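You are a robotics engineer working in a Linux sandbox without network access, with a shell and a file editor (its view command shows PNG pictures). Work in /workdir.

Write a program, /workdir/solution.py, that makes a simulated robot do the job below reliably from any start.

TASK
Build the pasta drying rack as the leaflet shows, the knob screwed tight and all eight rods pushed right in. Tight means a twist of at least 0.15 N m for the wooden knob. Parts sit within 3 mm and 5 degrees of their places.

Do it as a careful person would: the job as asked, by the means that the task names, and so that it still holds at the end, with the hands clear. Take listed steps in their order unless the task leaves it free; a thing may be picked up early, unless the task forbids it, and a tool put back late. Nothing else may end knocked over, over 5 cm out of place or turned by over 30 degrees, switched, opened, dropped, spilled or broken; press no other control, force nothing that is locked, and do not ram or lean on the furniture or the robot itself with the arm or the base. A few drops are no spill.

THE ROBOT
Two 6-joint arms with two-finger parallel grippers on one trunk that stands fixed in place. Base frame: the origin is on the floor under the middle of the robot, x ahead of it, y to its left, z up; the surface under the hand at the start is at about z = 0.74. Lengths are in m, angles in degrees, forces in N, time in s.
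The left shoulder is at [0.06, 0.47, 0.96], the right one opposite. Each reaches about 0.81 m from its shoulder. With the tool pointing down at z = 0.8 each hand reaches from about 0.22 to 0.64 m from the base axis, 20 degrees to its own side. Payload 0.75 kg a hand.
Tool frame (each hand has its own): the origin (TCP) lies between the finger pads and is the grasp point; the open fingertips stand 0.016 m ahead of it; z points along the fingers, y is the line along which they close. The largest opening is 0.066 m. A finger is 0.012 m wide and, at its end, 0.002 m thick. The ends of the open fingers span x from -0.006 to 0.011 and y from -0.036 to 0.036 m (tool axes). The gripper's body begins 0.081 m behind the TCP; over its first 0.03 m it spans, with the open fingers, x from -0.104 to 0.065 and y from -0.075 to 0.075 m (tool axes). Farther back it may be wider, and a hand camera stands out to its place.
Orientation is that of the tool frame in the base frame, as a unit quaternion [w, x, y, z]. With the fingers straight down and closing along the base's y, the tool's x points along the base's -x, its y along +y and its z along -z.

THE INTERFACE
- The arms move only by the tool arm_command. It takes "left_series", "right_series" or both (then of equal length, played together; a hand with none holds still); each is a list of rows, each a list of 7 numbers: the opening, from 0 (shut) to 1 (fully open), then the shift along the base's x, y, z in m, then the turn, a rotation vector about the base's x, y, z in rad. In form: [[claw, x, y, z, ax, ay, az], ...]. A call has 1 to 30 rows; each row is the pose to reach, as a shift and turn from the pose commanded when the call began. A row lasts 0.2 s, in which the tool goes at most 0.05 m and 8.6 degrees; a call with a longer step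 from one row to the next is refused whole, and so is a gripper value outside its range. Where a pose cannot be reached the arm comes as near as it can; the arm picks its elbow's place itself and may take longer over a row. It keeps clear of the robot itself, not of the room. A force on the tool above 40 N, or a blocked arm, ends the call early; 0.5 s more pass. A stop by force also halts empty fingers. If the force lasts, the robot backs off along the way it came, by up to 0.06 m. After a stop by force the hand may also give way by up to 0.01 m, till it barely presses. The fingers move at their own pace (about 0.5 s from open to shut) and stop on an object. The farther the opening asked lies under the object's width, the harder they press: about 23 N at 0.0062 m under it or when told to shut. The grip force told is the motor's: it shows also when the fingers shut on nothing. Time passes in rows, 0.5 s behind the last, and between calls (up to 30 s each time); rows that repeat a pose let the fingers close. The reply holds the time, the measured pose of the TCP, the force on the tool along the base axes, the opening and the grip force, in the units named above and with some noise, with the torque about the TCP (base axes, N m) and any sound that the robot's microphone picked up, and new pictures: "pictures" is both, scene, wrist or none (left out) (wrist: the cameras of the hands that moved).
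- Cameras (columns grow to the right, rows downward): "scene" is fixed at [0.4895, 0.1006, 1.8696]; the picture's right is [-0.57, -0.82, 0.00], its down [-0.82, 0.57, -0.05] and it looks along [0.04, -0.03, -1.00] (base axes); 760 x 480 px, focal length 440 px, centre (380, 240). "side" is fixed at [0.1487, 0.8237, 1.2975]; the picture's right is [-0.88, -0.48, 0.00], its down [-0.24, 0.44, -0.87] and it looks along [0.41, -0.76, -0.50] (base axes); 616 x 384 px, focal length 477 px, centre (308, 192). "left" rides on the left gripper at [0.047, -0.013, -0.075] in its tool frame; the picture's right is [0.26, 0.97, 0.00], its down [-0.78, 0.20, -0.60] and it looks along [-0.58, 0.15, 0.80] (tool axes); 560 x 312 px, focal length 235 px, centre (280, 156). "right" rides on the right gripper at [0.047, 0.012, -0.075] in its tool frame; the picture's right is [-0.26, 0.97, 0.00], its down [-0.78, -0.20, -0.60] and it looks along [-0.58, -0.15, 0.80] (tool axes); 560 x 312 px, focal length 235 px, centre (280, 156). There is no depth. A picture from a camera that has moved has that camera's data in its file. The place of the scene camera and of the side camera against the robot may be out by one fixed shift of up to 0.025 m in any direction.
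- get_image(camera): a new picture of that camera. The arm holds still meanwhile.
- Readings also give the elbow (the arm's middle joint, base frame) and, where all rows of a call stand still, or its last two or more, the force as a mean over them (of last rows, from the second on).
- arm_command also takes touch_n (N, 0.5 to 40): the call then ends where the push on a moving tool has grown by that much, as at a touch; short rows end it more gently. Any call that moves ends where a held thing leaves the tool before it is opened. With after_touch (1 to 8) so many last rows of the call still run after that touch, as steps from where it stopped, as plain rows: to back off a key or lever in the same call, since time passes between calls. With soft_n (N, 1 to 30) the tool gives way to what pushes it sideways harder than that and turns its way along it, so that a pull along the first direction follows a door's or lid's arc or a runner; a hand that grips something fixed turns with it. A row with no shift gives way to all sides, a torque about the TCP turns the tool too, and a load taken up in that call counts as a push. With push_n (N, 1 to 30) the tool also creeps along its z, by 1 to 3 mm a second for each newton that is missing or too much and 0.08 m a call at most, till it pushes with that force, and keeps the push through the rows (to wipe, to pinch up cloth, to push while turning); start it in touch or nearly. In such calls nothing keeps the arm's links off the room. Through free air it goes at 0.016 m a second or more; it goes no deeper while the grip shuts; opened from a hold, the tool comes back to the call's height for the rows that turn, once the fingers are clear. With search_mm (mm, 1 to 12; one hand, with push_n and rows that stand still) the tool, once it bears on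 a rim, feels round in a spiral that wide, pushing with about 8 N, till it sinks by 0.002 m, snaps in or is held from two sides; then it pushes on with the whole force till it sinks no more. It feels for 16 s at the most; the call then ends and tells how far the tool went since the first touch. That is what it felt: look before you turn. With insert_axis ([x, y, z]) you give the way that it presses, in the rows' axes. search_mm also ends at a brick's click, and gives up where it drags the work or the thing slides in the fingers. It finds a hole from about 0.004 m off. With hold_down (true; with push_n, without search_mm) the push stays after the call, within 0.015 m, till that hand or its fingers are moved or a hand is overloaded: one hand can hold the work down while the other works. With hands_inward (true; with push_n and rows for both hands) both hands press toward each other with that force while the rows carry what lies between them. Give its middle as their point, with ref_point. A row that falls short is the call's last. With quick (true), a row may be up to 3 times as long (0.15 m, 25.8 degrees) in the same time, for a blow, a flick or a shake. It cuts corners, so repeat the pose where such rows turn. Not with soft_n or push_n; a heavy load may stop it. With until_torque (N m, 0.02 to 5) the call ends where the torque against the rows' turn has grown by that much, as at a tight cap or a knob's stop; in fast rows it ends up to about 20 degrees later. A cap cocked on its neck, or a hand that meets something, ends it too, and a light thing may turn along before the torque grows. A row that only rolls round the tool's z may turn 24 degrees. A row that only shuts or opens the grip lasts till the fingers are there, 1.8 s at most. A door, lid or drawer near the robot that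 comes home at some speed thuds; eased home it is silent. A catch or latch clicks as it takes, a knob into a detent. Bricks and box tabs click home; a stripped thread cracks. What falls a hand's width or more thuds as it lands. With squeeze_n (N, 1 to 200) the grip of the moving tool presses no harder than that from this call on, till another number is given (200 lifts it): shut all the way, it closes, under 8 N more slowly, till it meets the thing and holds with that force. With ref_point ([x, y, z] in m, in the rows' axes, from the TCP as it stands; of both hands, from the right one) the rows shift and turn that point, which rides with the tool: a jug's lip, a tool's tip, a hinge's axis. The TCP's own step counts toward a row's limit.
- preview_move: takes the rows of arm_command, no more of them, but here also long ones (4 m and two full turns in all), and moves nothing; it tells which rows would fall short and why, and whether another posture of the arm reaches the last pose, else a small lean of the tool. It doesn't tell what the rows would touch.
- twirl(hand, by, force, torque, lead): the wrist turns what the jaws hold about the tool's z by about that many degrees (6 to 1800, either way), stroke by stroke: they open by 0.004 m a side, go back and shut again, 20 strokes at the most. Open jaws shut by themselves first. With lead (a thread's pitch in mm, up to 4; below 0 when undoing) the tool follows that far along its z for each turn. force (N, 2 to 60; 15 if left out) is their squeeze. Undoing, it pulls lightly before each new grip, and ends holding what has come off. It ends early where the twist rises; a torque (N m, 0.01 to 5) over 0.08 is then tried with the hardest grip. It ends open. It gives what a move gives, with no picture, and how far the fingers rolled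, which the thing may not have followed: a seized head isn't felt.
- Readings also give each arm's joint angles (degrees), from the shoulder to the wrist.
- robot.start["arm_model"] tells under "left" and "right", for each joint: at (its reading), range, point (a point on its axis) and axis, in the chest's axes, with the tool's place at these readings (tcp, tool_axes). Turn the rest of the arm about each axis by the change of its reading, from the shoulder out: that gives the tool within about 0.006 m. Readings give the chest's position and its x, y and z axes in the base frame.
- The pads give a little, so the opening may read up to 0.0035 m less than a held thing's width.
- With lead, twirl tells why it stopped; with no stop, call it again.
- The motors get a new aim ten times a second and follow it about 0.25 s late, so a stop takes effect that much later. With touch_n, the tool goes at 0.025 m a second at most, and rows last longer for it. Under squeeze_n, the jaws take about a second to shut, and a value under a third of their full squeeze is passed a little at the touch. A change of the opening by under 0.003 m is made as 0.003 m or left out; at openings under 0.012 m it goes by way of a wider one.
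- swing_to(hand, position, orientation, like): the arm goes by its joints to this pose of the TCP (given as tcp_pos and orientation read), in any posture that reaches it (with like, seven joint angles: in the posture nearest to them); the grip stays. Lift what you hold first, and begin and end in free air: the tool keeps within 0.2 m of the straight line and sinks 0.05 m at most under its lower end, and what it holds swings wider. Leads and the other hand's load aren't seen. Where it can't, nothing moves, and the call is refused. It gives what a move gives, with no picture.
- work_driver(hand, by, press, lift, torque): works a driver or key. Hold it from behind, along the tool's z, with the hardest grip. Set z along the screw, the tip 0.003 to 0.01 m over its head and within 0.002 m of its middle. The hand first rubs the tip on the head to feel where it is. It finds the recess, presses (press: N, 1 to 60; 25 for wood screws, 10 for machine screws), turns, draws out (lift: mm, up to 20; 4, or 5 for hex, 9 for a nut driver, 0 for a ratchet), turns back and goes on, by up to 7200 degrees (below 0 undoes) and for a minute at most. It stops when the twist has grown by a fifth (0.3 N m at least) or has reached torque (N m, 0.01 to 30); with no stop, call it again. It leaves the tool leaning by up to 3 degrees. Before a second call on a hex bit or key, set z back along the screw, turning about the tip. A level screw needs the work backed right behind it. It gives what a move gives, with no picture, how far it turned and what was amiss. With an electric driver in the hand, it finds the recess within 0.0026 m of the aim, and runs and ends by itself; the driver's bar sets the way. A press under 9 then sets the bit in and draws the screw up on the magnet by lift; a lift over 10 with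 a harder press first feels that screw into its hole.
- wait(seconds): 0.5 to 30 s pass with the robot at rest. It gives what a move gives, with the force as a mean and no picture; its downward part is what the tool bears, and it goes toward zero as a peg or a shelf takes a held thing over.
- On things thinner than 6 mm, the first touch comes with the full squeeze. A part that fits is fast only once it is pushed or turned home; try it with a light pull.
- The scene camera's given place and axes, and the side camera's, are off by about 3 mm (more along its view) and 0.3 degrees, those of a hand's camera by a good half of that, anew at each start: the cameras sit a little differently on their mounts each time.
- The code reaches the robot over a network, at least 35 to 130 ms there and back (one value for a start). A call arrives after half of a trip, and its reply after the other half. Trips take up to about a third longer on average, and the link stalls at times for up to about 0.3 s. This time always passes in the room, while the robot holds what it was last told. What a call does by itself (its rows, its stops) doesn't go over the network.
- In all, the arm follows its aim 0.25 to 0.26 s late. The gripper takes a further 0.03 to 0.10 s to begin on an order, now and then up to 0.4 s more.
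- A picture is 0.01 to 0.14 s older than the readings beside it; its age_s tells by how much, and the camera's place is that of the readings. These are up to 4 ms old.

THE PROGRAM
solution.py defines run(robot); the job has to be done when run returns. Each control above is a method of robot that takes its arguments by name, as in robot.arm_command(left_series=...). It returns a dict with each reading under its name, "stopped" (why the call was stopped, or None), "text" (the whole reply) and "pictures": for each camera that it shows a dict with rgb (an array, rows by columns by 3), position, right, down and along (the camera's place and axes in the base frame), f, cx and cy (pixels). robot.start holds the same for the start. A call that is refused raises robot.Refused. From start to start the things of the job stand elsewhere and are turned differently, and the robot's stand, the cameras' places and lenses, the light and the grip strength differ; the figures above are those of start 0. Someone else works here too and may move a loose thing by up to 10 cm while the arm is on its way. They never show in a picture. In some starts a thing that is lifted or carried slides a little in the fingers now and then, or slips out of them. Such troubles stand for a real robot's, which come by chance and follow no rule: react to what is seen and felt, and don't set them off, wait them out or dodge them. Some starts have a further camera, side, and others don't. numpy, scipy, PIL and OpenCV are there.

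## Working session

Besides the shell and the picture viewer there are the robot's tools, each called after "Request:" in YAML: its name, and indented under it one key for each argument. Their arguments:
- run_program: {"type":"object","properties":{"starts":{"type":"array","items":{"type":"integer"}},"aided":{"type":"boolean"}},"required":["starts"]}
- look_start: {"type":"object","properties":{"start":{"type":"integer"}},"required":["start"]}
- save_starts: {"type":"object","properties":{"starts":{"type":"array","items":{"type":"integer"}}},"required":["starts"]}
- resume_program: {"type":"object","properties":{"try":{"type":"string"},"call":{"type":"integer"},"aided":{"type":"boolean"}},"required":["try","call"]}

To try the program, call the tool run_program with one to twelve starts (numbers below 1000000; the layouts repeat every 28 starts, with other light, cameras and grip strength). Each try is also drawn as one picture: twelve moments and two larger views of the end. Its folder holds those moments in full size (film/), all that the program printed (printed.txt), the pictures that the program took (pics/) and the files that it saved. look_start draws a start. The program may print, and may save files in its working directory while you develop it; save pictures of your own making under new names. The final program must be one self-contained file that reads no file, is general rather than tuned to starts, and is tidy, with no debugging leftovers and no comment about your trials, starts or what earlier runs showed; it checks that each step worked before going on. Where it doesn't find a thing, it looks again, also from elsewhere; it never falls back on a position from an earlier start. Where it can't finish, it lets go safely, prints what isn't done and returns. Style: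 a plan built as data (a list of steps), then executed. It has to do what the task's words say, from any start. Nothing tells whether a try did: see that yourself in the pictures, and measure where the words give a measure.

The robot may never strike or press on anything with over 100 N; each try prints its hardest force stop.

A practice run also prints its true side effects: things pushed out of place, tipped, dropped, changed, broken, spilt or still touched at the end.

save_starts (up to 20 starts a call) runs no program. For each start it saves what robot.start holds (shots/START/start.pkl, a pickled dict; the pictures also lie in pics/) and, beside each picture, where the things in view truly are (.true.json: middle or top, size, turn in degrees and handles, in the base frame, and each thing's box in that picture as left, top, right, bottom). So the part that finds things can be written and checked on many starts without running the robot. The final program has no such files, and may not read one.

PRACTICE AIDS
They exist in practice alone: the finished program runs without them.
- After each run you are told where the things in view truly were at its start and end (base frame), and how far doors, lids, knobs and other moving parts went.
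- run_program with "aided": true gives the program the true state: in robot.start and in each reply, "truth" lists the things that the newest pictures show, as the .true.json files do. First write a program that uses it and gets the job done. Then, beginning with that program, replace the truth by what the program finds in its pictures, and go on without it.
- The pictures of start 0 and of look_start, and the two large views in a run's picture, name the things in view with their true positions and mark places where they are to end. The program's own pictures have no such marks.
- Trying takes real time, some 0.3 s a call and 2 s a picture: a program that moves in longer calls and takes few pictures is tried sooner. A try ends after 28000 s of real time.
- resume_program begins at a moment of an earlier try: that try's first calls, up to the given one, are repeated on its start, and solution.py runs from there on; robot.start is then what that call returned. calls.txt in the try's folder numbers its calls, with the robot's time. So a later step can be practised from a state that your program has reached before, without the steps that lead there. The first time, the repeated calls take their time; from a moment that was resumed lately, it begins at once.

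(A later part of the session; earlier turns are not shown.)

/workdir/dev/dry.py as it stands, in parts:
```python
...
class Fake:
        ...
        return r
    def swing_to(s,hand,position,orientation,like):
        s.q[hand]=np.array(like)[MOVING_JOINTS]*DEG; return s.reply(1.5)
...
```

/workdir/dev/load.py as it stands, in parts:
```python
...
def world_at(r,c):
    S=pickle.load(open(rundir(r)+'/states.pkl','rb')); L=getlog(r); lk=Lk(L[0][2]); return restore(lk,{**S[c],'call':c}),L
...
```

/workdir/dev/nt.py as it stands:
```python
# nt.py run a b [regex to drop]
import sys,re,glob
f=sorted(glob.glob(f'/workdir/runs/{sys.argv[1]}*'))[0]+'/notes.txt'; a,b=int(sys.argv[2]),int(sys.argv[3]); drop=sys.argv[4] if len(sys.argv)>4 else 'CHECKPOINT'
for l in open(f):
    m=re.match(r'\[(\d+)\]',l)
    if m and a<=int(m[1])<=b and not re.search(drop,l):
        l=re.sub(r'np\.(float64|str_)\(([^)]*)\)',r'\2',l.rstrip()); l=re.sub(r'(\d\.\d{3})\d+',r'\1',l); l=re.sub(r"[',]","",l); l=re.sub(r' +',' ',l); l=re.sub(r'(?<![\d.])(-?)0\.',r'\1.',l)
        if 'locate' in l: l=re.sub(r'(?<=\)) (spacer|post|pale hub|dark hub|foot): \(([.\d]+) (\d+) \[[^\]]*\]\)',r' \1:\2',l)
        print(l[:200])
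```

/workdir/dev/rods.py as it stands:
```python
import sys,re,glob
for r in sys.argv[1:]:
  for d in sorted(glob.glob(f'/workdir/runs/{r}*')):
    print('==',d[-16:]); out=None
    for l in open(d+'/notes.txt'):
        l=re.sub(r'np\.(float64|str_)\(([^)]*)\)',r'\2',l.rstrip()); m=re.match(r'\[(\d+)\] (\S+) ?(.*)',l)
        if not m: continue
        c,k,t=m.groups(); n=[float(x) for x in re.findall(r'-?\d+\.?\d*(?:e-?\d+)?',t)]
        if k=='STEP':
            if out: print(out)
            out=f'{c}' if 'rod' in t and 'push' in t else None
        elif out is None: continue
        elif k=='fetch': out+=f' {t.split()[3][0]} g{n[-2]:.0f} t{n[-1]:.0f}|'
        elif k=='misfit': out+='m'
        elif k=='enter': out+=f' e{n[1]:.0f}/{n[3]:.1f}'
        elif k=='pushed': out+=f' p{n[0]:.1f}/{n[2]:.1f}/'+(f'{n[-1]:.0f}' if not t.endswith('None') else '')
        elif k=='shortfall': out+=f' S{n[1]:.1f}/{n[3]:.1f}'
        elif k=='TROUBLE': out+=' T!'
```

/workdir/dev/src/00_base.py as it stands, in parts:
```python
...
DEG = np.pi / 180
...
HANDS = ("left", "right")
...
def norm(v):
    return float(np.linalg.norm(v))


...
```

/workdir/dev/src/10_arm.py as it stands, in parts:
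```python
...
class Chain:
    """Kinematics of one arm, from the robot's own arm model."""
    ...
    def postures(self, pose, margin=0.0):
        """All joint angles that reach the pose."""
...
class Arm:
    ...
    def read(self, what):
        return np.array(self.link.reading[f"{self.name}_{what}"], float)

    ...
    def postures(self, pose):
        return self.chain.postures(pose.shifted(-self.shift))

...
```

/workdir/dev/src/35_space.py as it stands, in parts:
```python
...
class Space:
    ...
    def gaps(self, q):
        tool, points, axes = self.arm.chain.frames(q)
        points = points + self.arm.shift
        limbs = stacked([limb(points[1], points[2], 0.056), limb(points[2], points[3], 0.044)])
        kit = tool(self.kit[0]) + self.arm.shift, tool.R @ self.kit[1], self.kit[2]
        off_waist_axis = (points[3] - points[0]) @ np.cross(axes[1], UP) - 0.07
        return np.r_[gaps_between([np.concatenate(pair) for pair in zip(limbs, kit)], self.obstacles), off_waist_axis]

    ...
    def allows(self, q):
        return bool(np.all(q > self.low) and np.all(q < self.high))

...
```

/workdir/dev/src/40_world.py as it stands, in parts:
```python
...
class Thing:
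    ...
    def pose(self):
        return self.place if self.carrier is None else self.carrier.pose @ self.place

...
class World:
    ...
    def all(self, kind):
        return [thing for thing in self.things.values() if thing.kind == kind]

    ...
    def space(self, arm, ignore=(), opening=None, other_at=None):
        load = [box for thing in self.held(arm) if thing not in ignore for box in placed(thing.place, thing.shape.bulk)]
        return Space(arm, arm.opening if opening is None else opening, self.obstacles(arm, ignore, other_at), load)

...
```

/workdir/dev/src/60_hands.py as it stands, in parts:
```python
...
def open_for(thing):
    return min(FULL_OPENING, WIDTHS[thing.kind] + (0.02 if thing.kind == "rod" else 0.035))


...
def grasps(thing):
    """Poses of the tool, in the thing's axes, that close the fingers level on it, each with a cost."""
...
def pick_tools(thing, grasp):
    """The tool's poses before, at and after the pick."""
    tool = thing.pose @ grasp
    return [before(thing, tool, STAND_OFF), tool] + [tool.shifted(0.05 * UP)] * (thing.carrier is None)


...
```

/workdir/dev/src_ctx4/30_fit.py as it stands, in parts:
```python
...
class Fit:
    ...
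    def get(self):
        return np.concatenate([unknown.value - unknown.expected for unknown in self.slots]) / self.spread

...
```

```bash
cd /workdir; python3 dev/nt.py 028_start0 445 525 'CHECKP|settle|locate' | cut -c1-150; python3 - <<'E'
import pickle,numpy as np
np.set_printoptions(precision=3,suppress=True,linewidth=200)
L=pickle.load(open('/workdir/runs/028_start0/log.pkl','rb'))
last=None
for i,(n,k,r) in enumerate(L):
    if 455<i<523 and 'truth' in r:
        c=[t['centre'] for t in r['truth'] if t['name']=='rod' and np.hypot(t['centre'][0]-.39,t['centre'][1]-.15)<.07]
        if c and c!=last: print(i,n,c); last=c
E
grep -n "thud\|sound\|heard" runs/028_start0/calls.txt | head -5; python3 - <<'E'
import pickle,collections,glob,re
C=collections.Counter()
for d in glob.glob('/workdir/runs/028*'):
    L=pickle.load(open(d+'/log.pkl','rb'))
    for i,(n,k,r) in enumerate(L):
        for key in r:
            if 'sound' in key or 'hear' in key: C[d[-7:],i,str(r[key])]+=1
print(list(L[50][2])); print(C)
E
```

```text
[445] shortfall rod 4 [1.99 .07 5.11] ([.396 .167 .933] 143.0 96)
[446] vantage right 8.0
[456] closed rod 4 10.8 22.7 [ .64 .24 -1.04] ([.396 .164 .934] 142.0 96)
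[459] pushed [.48 2.69 3.38] ([.394 .163 .935] 142.0 95) ([.327 .082 .88] 144.0 1)
[463] shortfall rod 4 [.2 .21 5.71] ([.398 .169 .931] 143.0 98)
[463] STEP push rod 2 into the pale hub 945.2 125
[463] fetch rod 8 .0 right [-8.17 -. 22.23] 20
[472] closed rod 8 10.8 23.2 [ .19 -.19 1.37] ([.56 -.162 .76] -113.0 90)
[475] vantage left 1.4
[480] misfit 23.5 5.4 1.0
[489] misfit .1 .6 2.1
[499] misfit 6.8 1.4 1.1
[505] misfit 3.1 1.0 1.4
[510] enter 1 True -8.6 .6 1.7 ([.27 .005 .943] -37.0 90)
[513] pushed [5.4 .53 2.66] ([.275 .014 .946] -37.0 89) ([.332 .09 .882] 144.0 3)
[516] pushed [3.22 2.18 5.8 ] ([.279 .02 .952] -37.0 87) ([.334 .094 .884] 144.0 5)
[519] pushed [2.8 2.27 6.01] ([.283 .027 .957] -37.0 85) ([.337 .098 .887] 144.0 7)
[523] shortfall rod 8 [.08 .05 2.51] ([.269 .005 .938] -37.0 93)
[523] STEP push rod 3 into the pale hub 1046.4 139
[523] fetch rod 3 .0 left [ -7.87 . -23.58] 10
456 arm_command [[0.396, 0.164, 0.934]]
457 arm_command [[0.394, 0.163, 0.935]]
460 arm_command [[0.398, 0.169, 0.931]]
481 arm_command [[0.398, 0.17, 0.93]]
482 arm_command [[0.396, 0.166, 0.933]]
483 arm_command [[0.398, 0.169, 0.93]]
484 arm_command [[0.395, 0.165, 0.934]]
485 arm_command [[0.398, 0.169, 0.93]]
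486 arm_command [[0.395, 0.165, 0.934]]
487 arm_command [[0.395, 0.165, 0.933]]
491 arm_command [[0.395, 0.166, 0.933]]
493 arm_command [[0.397, 0.168, 0.931]]
494 arm_command [[0.396, 0.166, 0.932]]
495 arm_command [[0.397, 0.168, 0.931]]
508 arm_command [[0.398, 0.17, 0.93]]
511 arm_command [[0.4, 0.174, 0.929]]
513 get_image [[0.4, 0.175, 0.929]]
514 arm_command [[0.404, 0.18, 0.927]]
517 arm_command [[0.407, 0.186, 0.925]]
520 arm_command [[0.391, 0.159, 0.766]]
521 arm_command [[0.391, 0.159, 0.765]]
['stopped', 'text', 'time_s', 'left_tcp_pos', 'left_orientation', 'left_ft_force', 'left_moment', 'left_opening', 'left_gripper_force', 'left_joint angles', 'left_elbow', 'right_tcp_pos', 'right_orientation', 'right_ft_force', 'right_moment', 'right_opening', 'right_gripper_force', 'right_joint angles', 'right_elbow', "left joints allow a turn about the tool's z of", 'chest position', 'chest axes', 'truth', 'pictures']
Counter()
```

```bash
cd /workdir; cat > dev/sv.py <<'E'
exec(open('/workdir/dev/load.py').read())
import re
R=[]
for d in sorted(glob.glob(f'/workdir/runs/{sys.argv[1]}*')):
    S=pickle.load(open(d+'/servo.pkl','rb')); st=pickle.load(open('/workdir/shots/0/start.pkl','rb')); ch={h:Chain(st,h) for h in HANDS}
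    for call,h,free,path,n,way,turned,q,force,t1,t2,zero in S:
        R.append((free,n,force.any(),*(ch[h].pose(q).p-ch[h].pose(path[-1]).p)*1e3,*(q-path[-1])/DEG,*way,*np.abs(path[-1]-turned)/DEG))
    A=[(int(m[1]),norm([float(x) for x in m[2].split()])) for m in re.finditer(r'settle (\d) \[(.*)\]',open(d+'/notes.txt').read())]; A=np.array(A)
    print(d[-12:],'settle tries',np.bincount(A[:,0].astype(int)),'miss',np.percentile(A[:,1],[50,90,99]),'trim',(S[-1][9]/DEG).round(1),(S[-1][10]/DEG).round(1))
R=np.array(R,float)
for name,m in (('free',R[:,0]==1),('press',(R[:,0]==0)&(R[:,2]==0))):
    print(name,m.sum(),'xyz mean',R[m,3:6].mean(0),'sd',R[m,3:6].std(0),'norm',np.percentile(np.linalg.norm(R[m,3:6],axis=1),[50,75,90,99]))
m0=R[:,0]==1
for j in range(5):
    print('joint',j,end=': ')
    for lo,hi in((0,.15),(.15,.35),(.35,.7),(.7,1.5),(1.5,4),(4,999)):
        m=m0&(R[:,18+j]>=lo)&(R[:,18+j]<hi)&(R[:,12+j]!=0); e=R[m,6+j]*R[m,12+j]; print(f'<{hi}: {m.sum()} {e.mean():.2f}±{e.std():.2f}',end=' | ')
    m=m0&(R[:,12+j]==0); print('still',m.sum(),round(R[m,6+j].std(),2))
E
python3 dev/sv.py 028
```

```text
Traceback (most recent call last):
  File "/workdir/dev/sv.py", line 1, in <module>
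    exec(open('/workdir/dev/load.py').read())
    ~~~~^^^^^^^^^^^^^^^^^^^^^^^^^^^^^^^^^^^^^
  File "<string>", line 2, in <module>
  File "/workdir/dev/src/00_base.py", line 8, in <module>
    from scipy.spatial.transform import Rotation
  File "scipy/spatial/_ckdtree.pyx", line 11, in init scipy.spatial._ckdtree
  File "/workdir/dev/nt.py", line 3, in <module>
    f=sorted(glob.glob(f'/workdir/runs/{sys.argv[1]}*'))[0]+'/notes.txt'; a,b=int(sys.argv[2]),int(sys.argv[3]); drop=sys.argv[4] if len(sys.argv)>4 else 'CHECKPOINT'
                                                                                  ~~~~~~~~^^^
IndexError: list index out of range
```

```bash
cd /workdir; mv dev/nt.py dev/notes.py; rm -rf dev/__pycache__; python3 dev/sv.py 028 2>&1 | tail -20
```

```text
s/028_start0 settle tries [36 10 11 16] miss [1.12 2.48 3.46] trim [ 0.  -0.1  0.  -0.3  0.  -0. ] [ 0.  -0.3  0.2  0.2 -0.2  0.3]
/028_start13 settle tries [9 1 1 7] miss [1.41 3.05 3.31] trim [ 0.   0.1 -0.5 -0.1 -0.1 -0.1] [-0.   0.2 -0.2  0.6  0.4  0.5]
/028_start17 settle tries [39 12 10 33] miss [1.45 2.55 4.68] trim [-0.  -0.  -0.1 -0.2 -0.3 -0. ] [ 0.2 -0.1  0.2  0.2  0.2  0.3]
s/028_start2 settle tries [8 3 4 5] miss [1.  2.  2.8] trim [-0.  -0.1 -0.2 -0.  -0.2 -0.5] [-0.   0.1  0.3  0.6  0.3  0.3]
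/028_start20 settle tries [29 12  4 31] miss [ 1.28  2.59 14.78] trim [-0.1  0.   0.1 -0.6 -0.  -0.3] [0.2 0.  0.  0.6 0.  0.6]
s/028_start4 settle tries [39  7 10 10] miss [ 1.14  2.56 10.66] trim [-0.3  0.  -0.  -0.2 -0.  -0.2] [ 0.4 -0.1  0.1  0.3 -0.1  0. ]
free 1956 xyz mean [ 0.03  0.05 -0.12] sd [1.24 1.01 2.14] norm [1.62 2.29 3.13 8.37]
press 267 xyz mean [ 0.41 -0.16  1.21] sd [2.62 1.88 2.23] norm [ 1.75  2.95  8.1  13.43]
joint 0: <0.15: 373 0.04±0.10 | <0.35: 284 0.01±0.11 | <0.7: 170 -0.02±0.13 | <1.5: 277 0.00±0.12 | <4: 247 -0.03±0.22 | <999: 432 0.00±0.24 | still 173 0.06
joint 1: <0.15: 62 0.11±0.15 | <0.35: 107 0.10±0.18 | <0.7: 169 0.07±0.20 | <1.5: 192 0.03±0.26 | <4: 815 -0.00±0.21 | <999: 608 -0.02±0.30 | still 3 0.37
joint 2: <0.15: 45 0.10±0.18 | <0.35: 88 0.06±0.21 | <0.7: 130 0.04±0.22 | <1.5: 214 0.02±0.27 | <4: 587 -0.01±0.26 | <999: 890 0.01±0.34 | still 2 0.02
joint 3: <0.15: 266 0.08±0.20 | <0.35: 264 0.08±0.21 | <0.7: 300 0.02±0.23 | <1.5: 390 0.04±0.23 | <4: 314 0.07±0.27 | <999: 358 -0.02±0.41 | still 64 0.11
joint 4: <0.15: 55 0.05±0.18 | <0.35: 113 0.04±0.21 | <0.7: 222 0.02±0.20 | <1.5: 270 -0.03±0.19 | <4: 501 0.00±0.23 | <999: 791 0.02±0.24 | still 4 0.07
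```

```bash
cd /workdir; cat > dev/sv2.py <<'E'
exec(open('/workdir/dev/load.py').read())
P=[];n=0
for d in sorted(glob.glob(f'/workdir/runs/{sys.argv[1]}*')):
    S=pickle.load(open(d+'/servo.pkl','rb'))
    for a,b in zip(S,S[2:]):
        if a[1]==b[1] and np.abs(a[3][-1]-b[3][-1]).max()<1e-6 and a[2] and b[2] and b[0]-a[0]==2 and a[4]<=5:
            def raw(s,prev):
                return (s[7]-s[3][-1])/DEG-np.where(s[5]>0,s[9],np.where(s[5]<0,s[10],0))/DEG
            P.append((raw(a,0),raw(b,0),a[5],b[5],np.abs(b[3][-1]-b[6])/DEG,np.abs(a[3][-1]-a[6])/DEG))
P=np.array(P); print(len(P))
for j in range(5):
    m=(P[:,2,j]==P[:,3,j])&(P[:,4,j]>.5)&(P[:,5,j]>.5); x,y=P[m,0,j],P[m,1,j]; print(j,m.sum(),'sd',y.std().round(2),'diff/1.41',((x-y).std()/1.41).round(2),'corr',np.corrcoef(x,y)[0,1].round(2), np.histogram(x-y,np.arange(-.75,.8,.1))[0])
S=pickle.load(open('/workdir/runs/028_start17/servo.pkl','rb'))
for s in S:
    if 615<s[0]<650: print(s[0],s[1][0],s[2],s[4],((s[7]-s[3][-1])/DEG)[:5],((s[3][-1]-s[6])/DEG)[:5].round(1))
E
python3 dev/sv2.py 028 2>&1 | tail -40
```

```text
720
0 223 sd 0.21 diff/1.41 0.1 corr 0.78 [ 0  0  1  1  6 19 50 55 53 28 10  0  0  0  0]
1 552 sd 0.27 diff/1.41 0.16 corr 0.66 [  1   3   8  17  36  68  86  99 101  69  42   8   7   3   1]
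2 601 sd 0.3 diff/1.41 0.25 corr 0.3 [11  9 16 28 50 55 84 71 75 57 44 32 18 18  3]
3 323 sd 0.4 diff/1.41 0.19 corr 0.78 [ 3  4  6 11 23 31 55 57 47 40 14 17  9  3  1]
4 518 sd 0.29 diff/1.41 0.17 corr 0.67 [  4   3   7  20  26  56  97 104  75  53  36  19  10   2   2]
616 r True 2 [ 0.26 -0.02  0.26  0.17 -0.45] [-0.4 -3.   4.1  0.1  0.6]
617 r True 4 [ 0.15 -0.03  0.13 -0.25 -0.35] [ 0.2  3.1 -4.5 -0.2 -0.3]
618 r True 2 [ 0.05 -0.23  0.35  0.07 -0.45] [-0.4 -3.   4.1  0.2  0.7]
619 r True 4 [ 0.1   0.17 -0.15 -0.09 -0.17] [ 0.2  3.3 -4.6 -0.1 -0.3]
620 r True 2 [ 0.15  0.4  -0.21  0.21 -0.31] [-0.4 -3.2  4.4  0.1  0.5]
621 r True 4 [ 0.14  0.19 -0.16 -0.1  -0.12] [ 0.2  2.7 -4.  -0.2 -0.3]
624 r True 2 [ 0.19 -0.21  0.24  0.01 -0.25] [-0.4 -3.   3.9 -0.9  1.1]
625 r True 4 [ 0.11  0.04  0.01 -0.    0.07] [ 0.2  3.3 -4.5  0.  -0.3]
626 r True 2 [ 0.15 -0.17  0.08 -0.02 -0.05] [-0.4 -3.1  4.3 -0.   0.3]
627 r True 4 [ 0.1  -0.26  0.21 -0.1  -0.03] [ 0.2  3.2 -4.4  0.  -0.3]
628 r True 2 [ 0.17 -0.22  0.38  0.18 -0.21] [-0.4 -2.8  4.1  0.1  0.4]
629 r True 4 [-0.07 -0.34  0.51 -0.1  -0.07] [ 0.2  3.3 -4.7 -0.2 -0.3]
630 r True 2 [ 0.01  0.24 -0.52 -0.22  0.  ] [-0.2 -2.7  3.8  0.1  0.4]
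631 r True 4 [ 0.1   0.31 -0.48  0.14 -0.04] [ 0.2  2.8 -3.8  0.2 -0.3]
634 r False 8 [ 0.15 -0.19  0.01 -0.48  0.21] [ 0.3  2.1 -4.3 -0.1 -0.5]
637 r False 4 [ 0.27 -0.05 -0.01 -0.29  0.34] [ 0.  -0.9  0.1 -1.6 -1.4]
640 r False 4 [ 0.33 -0.23  0.19 -0.58  0.12] [-0.1  0.8 -0.1  1.5  1.4]
641 r False 6 [ 0.1   0.09 -0.27  0.01 -0.18] [-0.3 -2.5  5.   0.2  0.5]
644 r True 2 [ 0.07 -0.11  0.04  0.09 -0.11] [ 0.  -3.2  4.7  0.1 -0.1]
645 r True 4 [ 0.14 -0.18  0.11 -0.11 -0.19] [ 0.2  3.2 -4.3 -0.1 -0.2]
646 r True 2 [ 0.05  0.48 -0.62 -0.14  0.12] [-0.4 -2.9  4.1  0.1  0.5]
647 r True 4 [ 0.07 -0.12  0.3   0.1   0.04] [ 0.2  2.6 -3.6  0.1 -0.4]
648 r True 2 [ 0.21 -0.49  0.71  0.05 -0.18] [-0.3 -2.9  3.9 -0.1  0.3]
649 r True 4 [ 0.18 -0.1   0.22 -0.12 -0.06] [ 0.2  3.6 -5.  -0.1 -0.2]
```

```bash
cd /workdir; cat > dev/parts.py <<'E'
import sys,re,glob
for r in sys.argv[1:]:
  for d in sorted(glob.glob(f'/workdir/runs/{r}*')):
    print('==',d[-12:]); out=None
    for l in open(d+'/notes.txt'):
        l=re.sub(r'np\.(float64|str_)\(([^)]*)\)',r'\2',l.rstrip()); m=re.match(r'\[(\d+)\] (\S+) ?(.*)',l)
        if not m: continue
        c,k,t=m.groups(); n=[float(x) for x in re.findall(r'-?\d+\.?\d*(?:e-?\d+)?',t)]
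        if k=='STEP':
            if out: print(out)
            out=f'{c} {t.split()[2][:4]}' if 'rod' not in t and 'find' not in t and 'bring' not in t else None
        elif out is None: continue
        elif k=='fetch': out+=f' {"l" if " left " in t else "r"} t{n[-1]:.0f}|'
        elif k=='misfit': out+='m'
        elif k=='enter': out+=f' e{n[1]:.0f}/{n[2]:.1f}'
        elif k=='pushed': out+=f' p{n[1]:.1f}'
        elif k=='shortfall': out+=f' S{n[0]:.1f}/{n[2]:.1f}'
        elif k=='stroke': out+=f' {n[1]:.1f}'+(str([round(x,2) for x in eval(t[t.index("["):t.index("]")+1])]).replace(' ','').replace('0.','.') if '[]' not in t[:16] else '')
        elif k=='TROUBLE': out+=' T!'
    if out: print(out)
E
python3 dev/parts.py 028
```

```text
== s/028_start0
62 post l t80|mm e-10/1.9 p1.0 S0.1/0.5
103 pale l t40|mmm e-10/1.2 p-0.1 S0.2/0.2
166 spac r t35|mm e-7/0.9 p-0.1 S0.7/0.5
198 dark l t40|mm e-12/0.7 p0.1 S0.3/0.3
236 knob r t40|mmm e-2/2.6 e-2/2.6 e-2/0.7 e-3/2.5 p-1.7 S-2.7/0.5
287 knob 244.4 243.6 242.8 241.9 241.2 240.4 239.6 238.6[.33]
== /028_start13
67 post l t50|mm e-7/1.0 p1.0 S0.1/0.5
102 pale r t35| T!mmmm e-7/0.3 p2.4 p1.1 S1.4/1.2
197 spac r t45|mmm e-5/0.7 p0.8 S0.1/0.8
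240 dark l t40|mm e-9/0.9 p-0.3 S-0.3/0.4
268 knob T! T! T! T!
== /028_start17
60 post l t80|mmm e0/4.0 e1/4.4 e0/4.0 e1/4.3 e1/3.8 e1/4.1mmmm e0/2.1 e0/1.9 e0/2.8 e0/2.8 e0/2.4 e0/2.6mmmm e0/3.5 e0/3.2 e0/3.3 e0/3.3 e0/3.0 e0/3.4mm e-8/0.6 p2.5 p0.7 S0.0/0.4
216 pale r t40|mm e-10/2.0 p0.7 S0.5/0.6
251 spac r t40|mmmm e-6/1.0 p-0.3 S0.5/0.4
312 dark l t45|mm e-8/0.2 p0.7 S0.1/0.3
346 knob r t40|mmmm e-7/1.4 p-2.8 S-2.4/0.7
411 knob 245.0 243.6 242.9 241.6 241.0 241.0 241.0 241.0[.24,.4]
== s/028_start2
53 post l t80|mmm e1/3.1 e0/4.0 e0/5.4 e0/5.6 e0/4.1 e0/5.5mmmm e-8/0.4 p1.4 S0.2/0.2
139 pale l t35|mmm e-8/0.4 p-0.4 S-0.8/0.6
186 spac r t45|mmm e-4/1.7 p0.4 S1.6/0.6
223 dark l t40|mmm e-9/0.5 p0.1 S0.1/0.5
254 knob T! T! T! T!
== /028_start20
82 post l t30|mmmm e-8/1.0 p1.6 S0.2/0.5
141 pale l t20|mmmm e-6/1.1 p0.4 S0.7/0.5
210 spac l t35|mm e-8/1.1 p0.3 S0.5/0.3
248 dark l t45|mm e-9/0.3 p0.4 S-0.3/0.3
285 knob r t50|mmmm e-1/1.6 e-1/0.9 e-5/2.0 p-2.2 S-2.4/1.0
349 knob 243.9 243.7 242.7 241.9 241.1 240.5 239.6 238.7[.35]
== s/028_start4
62 post l t80|mm e-7/0.9 p1.2 S0.3/0.5
92 pale r t30|mmm e-10/1.8 p0.0 S-0.4/0.3
136 spac r t35|mm e-11/0.2 p-0.9 S-0.3/0.5
165 dark l t35|mm e-9/0.7 p0.6 S-0.1/0.2
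195 knob r t10|mm e-4/0.6 p0.0 S-2.0/0.4
230 knob 243.8 242.8 242.6 241.1 240.1 241.3 238.9 237.9[.36]
```

```bash
cd /workdir; cat > dev/t12.py <<'E'
exec(open('/workdir/dev/load.py').read())
import re,collections
C=collections.Counter()
for d in sorted(glob.glob('/workdir/runs/028*')):
    L=pickle.load(open(d+'/log.pkl','rb'))
    for i,(n,k,r) in enumerate(L):
        for l in r.get('text','').split('\n'):
            if not re.match(r'(left_|right_|time_s|chest|truth|left joints|right joints)',l): C[re.sub(r'[-\d.]+','#',l)[:150]]+=1
    for m in re.finditer(r'\[(\d+)\] TROUBLE swing',open(d+'/notes.txt').read()):
        i=int(m[1]); print(d[-8:],i)
        for j in range(i-1,i+1): print('   ',L[j][0],np.round(L[j][1].get('like',0)),L[j][2]['left_joint angles'],L[j][2]['right_joint angles'])
    print(d[-8:],'swings',sum(l[0]=='swing_to' for l in L))
for k,v in C.most_common(14): print(v,k)
S=pickle.load(open('/workdir/runs/028_start17/servo.pkl','rb'))
for s in S:
    if 82<s[0]<101: print(s[0],s[1][0],s[2],s[4],((s[7]-s[3][-1])/DEG),((s[3][-1]-s[6])/DEG).round(1))
print(s[3][-1]/DEG)
E
python3 dev/t12.py 2>&1 | tail -60 | cut -c1-200; grep -n "efused" runs/028_start17/calls.txt | head -3
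```

```text
8_start0 swings 7
_start13 141
    arm_command 0 [39.3, -21.7, 0.0, 126.5, 35.5, 42.3, -58.1] [45.0, 56.3, 0.0, 53.4, 147.1, -49.1, -120.4]
    arm_command 0 [39.3, -21.8, 0.0, 126.6, 35.5, 42.3, -58.1] [46.7, 48.3, 0.0, 52.4, 108.3, -12.8, -124.8]
_start13 swings 15
_start17 1047
    arm_command 0 [13.1, 28.7, 0.0, 90.5, -34.3, 14.5, 12.4] [29.2, 38.5, 0.0, 59.7, 61.7, 82.3, -97.4]
    swing_to [ 14.  27.   0.  89. -40.  10.  13.] [13.8, 28.7, 0.0, 89.9, -39.9, 10.3, 12.9] [29.2, 38.5, 0.0, 59.7, 61.7, 82.3, -97.4]
_start17 swings 14
8_start2 swings 8
_start20 584
    arm_command 0 [23.8, 23.9, 0.0, 106.5, -4.4, 38.7, 6.5] [40.9, 45.2, 0.0, 37.3, 41.0, 75.7, -109.4]
    arm_command 0 [21.7, 19.4, 0.0, 111.7, -31.6, 12.7, -4.8] [40.9, 45.2, 0.0, 37.2, 41.0, 75.8, -109.4]
_start20 swings 14
8_start4 490
    arm_command 0 [30.8, 35.2, 0.0, 75.0, 59.4, 77.6, -105.9] [34.2, 25.7, 0.0, 95.9, -42.0, 13.3, 30.6]
    swing_to [ 34.  24.   0.  94. -49.   8.  31.] [30.8, 35.2, 0.0, 75.0, 59.4, 77.6, -105.9] [34.2, 25.7, 0.0, 95.5, -50.7, 8.6, 33.2]
8_start4 swings 17
1461 taken
3 stopped in row # (left hand): the torque grew by the amount asked; the commanded pose is now the measured one
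1 stopped in row # (right hand): the torque grew by the amount asked; the commanded pose is now the measured one
83 l True 5 [ 0.08  0.18  0.1   0.02  0.12 -0.14] [ 0.   2.6  0.4  0.  -0.6 -3.1]
84 l True 3 [-0.22 -0.03 -0.23 -0.13 -0.1   0.2 ] [-0.1 -2.9 -0.4  0.1  0.6  3. ]
85 l True 5 [ 0.09 -0.12  0.1  -0.18  0.03  0.16] [ 0.2  2.7  0.5 -0.  -0.6 -3.1]
88 l True 3 [-0.05 -0.05  0.02 -0.06 -0.23 -0.14] [-0.1 -2.6 -0.2  0.1  0.7  2.3]
89 l True 5 [ 0.04  0.31  0.08 -0.03  0.08 -0.09] [ 0.1  2.8  0.2 -0.1 -0.6 -2.7]
90 l True 3 [-0.06 -0.09  0.2  -0.15 -0.18 -0.24] [-0.1 -3.  -0.3  0.2  0.7  2.9]
91 l True 5 [ 0.11  0.37 -0.14 -0.02  0.09  0.11] [ 0.1  2.8  0.2  0.  -0.6 -2.6]
92 l True 3 [-0.13  0.09  0.05 -0.09 -0.13  0.06] [-0.1 -3.1 -0.2  0.2  0.7  2.7]
93 l True 5 [ 0.17  0.08 -0.23 -0.03 -0.    0.11] [ 0.1  2.6  0.2 -0.  -0.6 -2.9]
94 l True 3 [-0.   -0.07 -0.02 -0.14 -0.11 -0.14] [-0.2 -2.8 -0.2  0.2  0.8  2.7]
95 l True 5 [-0.03 -0.14 -0.14 -0.02  0.1   0.21] [ 0.   2.8  0.3  0.  -0.6 -2.7]
98 l False 7 [ 0.   -0.84 -0.12  0.59  0.09  0.46] [-0.   1.6 -0.1 -0.1 -0.2 -1.5]
99 l False 4 [-0.07 -0.78 -0.13  0.5   0.5  -0.15] [-0.2 -1.   2.1  1.2 -1.6 -0.7]
100 l False 4 [-0.04 -0.79  0.02  0.58  0.42 -0.11] [ 0.1  1.1 -2.3 -1.3  1.7  0.8]
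[-10.04 -46.55 128.73  -2.68  67.93   5.31]
```

```bash
cd /workdir; cat > dev/t13.py <<'E'
exec(open('/workdir/dev/load.py').read())
for r,c in(('028_start2',254),('028_start13',268)):
    W,L=world_at(r,c); t=W.things['knob']; a=W.arms['right']; sp=W.space(a,[t],open_for(t),other_at=[]); print(r,t.pose.p.round(3),(a.zero/DEG),a.shift*1e3,W.things['leaflet'].pose.p.round(3),W.things['leaflet'].pose.yaw/DEG); n=0
    for c,g in grasps(t):
        tools=pick_tools(t,g); qs=[[q for q in a.postures(T) if q[4]>0] for T in tools]
        if all(qs) and abs(qs[1][0][5])<2:
            gp=sp.gaps(qs[1][0]); print(round(180-tools[1].lean/DEG),(qs[1][0]/DEG).round(),[round(q[0][4]/DEG) for q in qs],sp.allows(qs[1][0]),round(gp.min()*1e3,1),gp.argmin()) if gp.min()>-.02 else 0
E
python3 dev/t13.py 2>&1 | tail -40 | cut -c1-200
```

```text
028_start2 [ 0.77 -0.31  0.74] [-0.63  0.16 -0.28  1.43  0.28 -4.64] [-5.29  2.77  1.76] [0.61 0.01 0.74] -10.332177879574393
50 [ 16.  68.  46. -36.  20.  44.] [18, 20, 24] True 0.3 2
55 [ 16.  67.  51. -60.  15.  68.] [14, 15, 17] True 1.1 2
60 [ 16.  67.  55. -94.  14. 102.] [15, 14, 14] True -4.4 6
45 [11. 69. 42.  6. 25. -8.] [21, 25, 29] False 8.3 11
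50 [ 11.  67.  49.  11.  15. -13.] [12, 15, 19] True 8.7 11
55 [ 11.  66.  54.  30.   6. -32.] [4, 6, 10] True 4.5 6
50 [  7.  70.  43.  42.  26. -54.] [24, 26, 29] False 8.7 11
55 [  7.  69.  48.  62.  21. -74.] [21, 21, 23] False 4.5 6
60 [  7.  69.  52.  85.  20. -97.] [21, 20, 21] True -4.4 6
55 [  16.   67.   51.  -60.   15. -112.] [14, 15, 17] True -16.2 4
55 [  7.  69.  48.  62.  21. 106.] [21, 21, 23] False -16.2 4
028_start13 [ 0.74 -0.18  0.74] [ 0.19  0.18 -0.37  1.02 -0.76  1.79] [ 3.65 -2.4   0.31] [0.69 0.12 0.74] -12.145768100270462
50 [ 26.  69.  43. -25.  20.  30.] [16, 20, 23] False 8.7 11
55 [ 26.  68.  49. -46.  12.  52.] [11, 12, 15] True 4.5 6
60 [ 26.  68.  53. -91.   9.  97.] [10, 9, 10] True -4.4 6
50 [ 21.  69.  44.  21.  19. -26.] [15, 19, 22] False 8.7 16
55 [ 21.  68.  49.  42.  11. -46.] [9, 11, 14] True 4.5 6
60 [ 21.  68.  53.  95.   8. -99.] [9, 8, 8] True -4.4 6
```

```bash
cd /workdir; ls; wc -l dev/src/*; ls dev
```

```text
dev
pics
runs
shots
solution.py
start0
   112 dev/src/00_base.py
   260 dev/src/10_arm.py
   153 dev/src/20_shapes.py
   242 dev/src/30_fit.py
   184 dev/src/35_space.py
   203 dev/src/40_world.py
   135 dev/src/45_search.py
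   114 dev/src/50_calibrate.py
   113 dev/src/55_lookout.py
   216 dev/src/60_hands.py
   281 dev/src/65_join.py
   278 dev/src/70_rack.py
     4 dev/src/90_run.py
  2295 total
cal0.pkl
cal0.py
cal1.py
cal2.pkl
cal2.py
col.py
common.py
devlog.py
dims.py
dry.py
e1.py
e10.py
e11.py
e12.py
e13.py
e14.py
e15.py
e16.py
e17.py
e18.py
e2.py
e3.py
e4.py
e5.py
e6.py
e7.py
e8.py
e9.py
fing.pkl
fing.py
fing2.py
fits.py
fr.py
fr2.pkl
fr2.py
full.py
kin0.py
load.py
mk.py
mont.py
notes.py
notes.txt
parts.py
pics.py
posts.pkl
rect.py
rods.py
src
src_ctx4
sub.py
sv.py
sv2.py
t1.py
t10.py
t11.py
t12.py
t13.py
t2.py
t3.py
t4.py
t5.py
t6.py
t7.py
t8.py
t9.py
tab.py
v0.py
```

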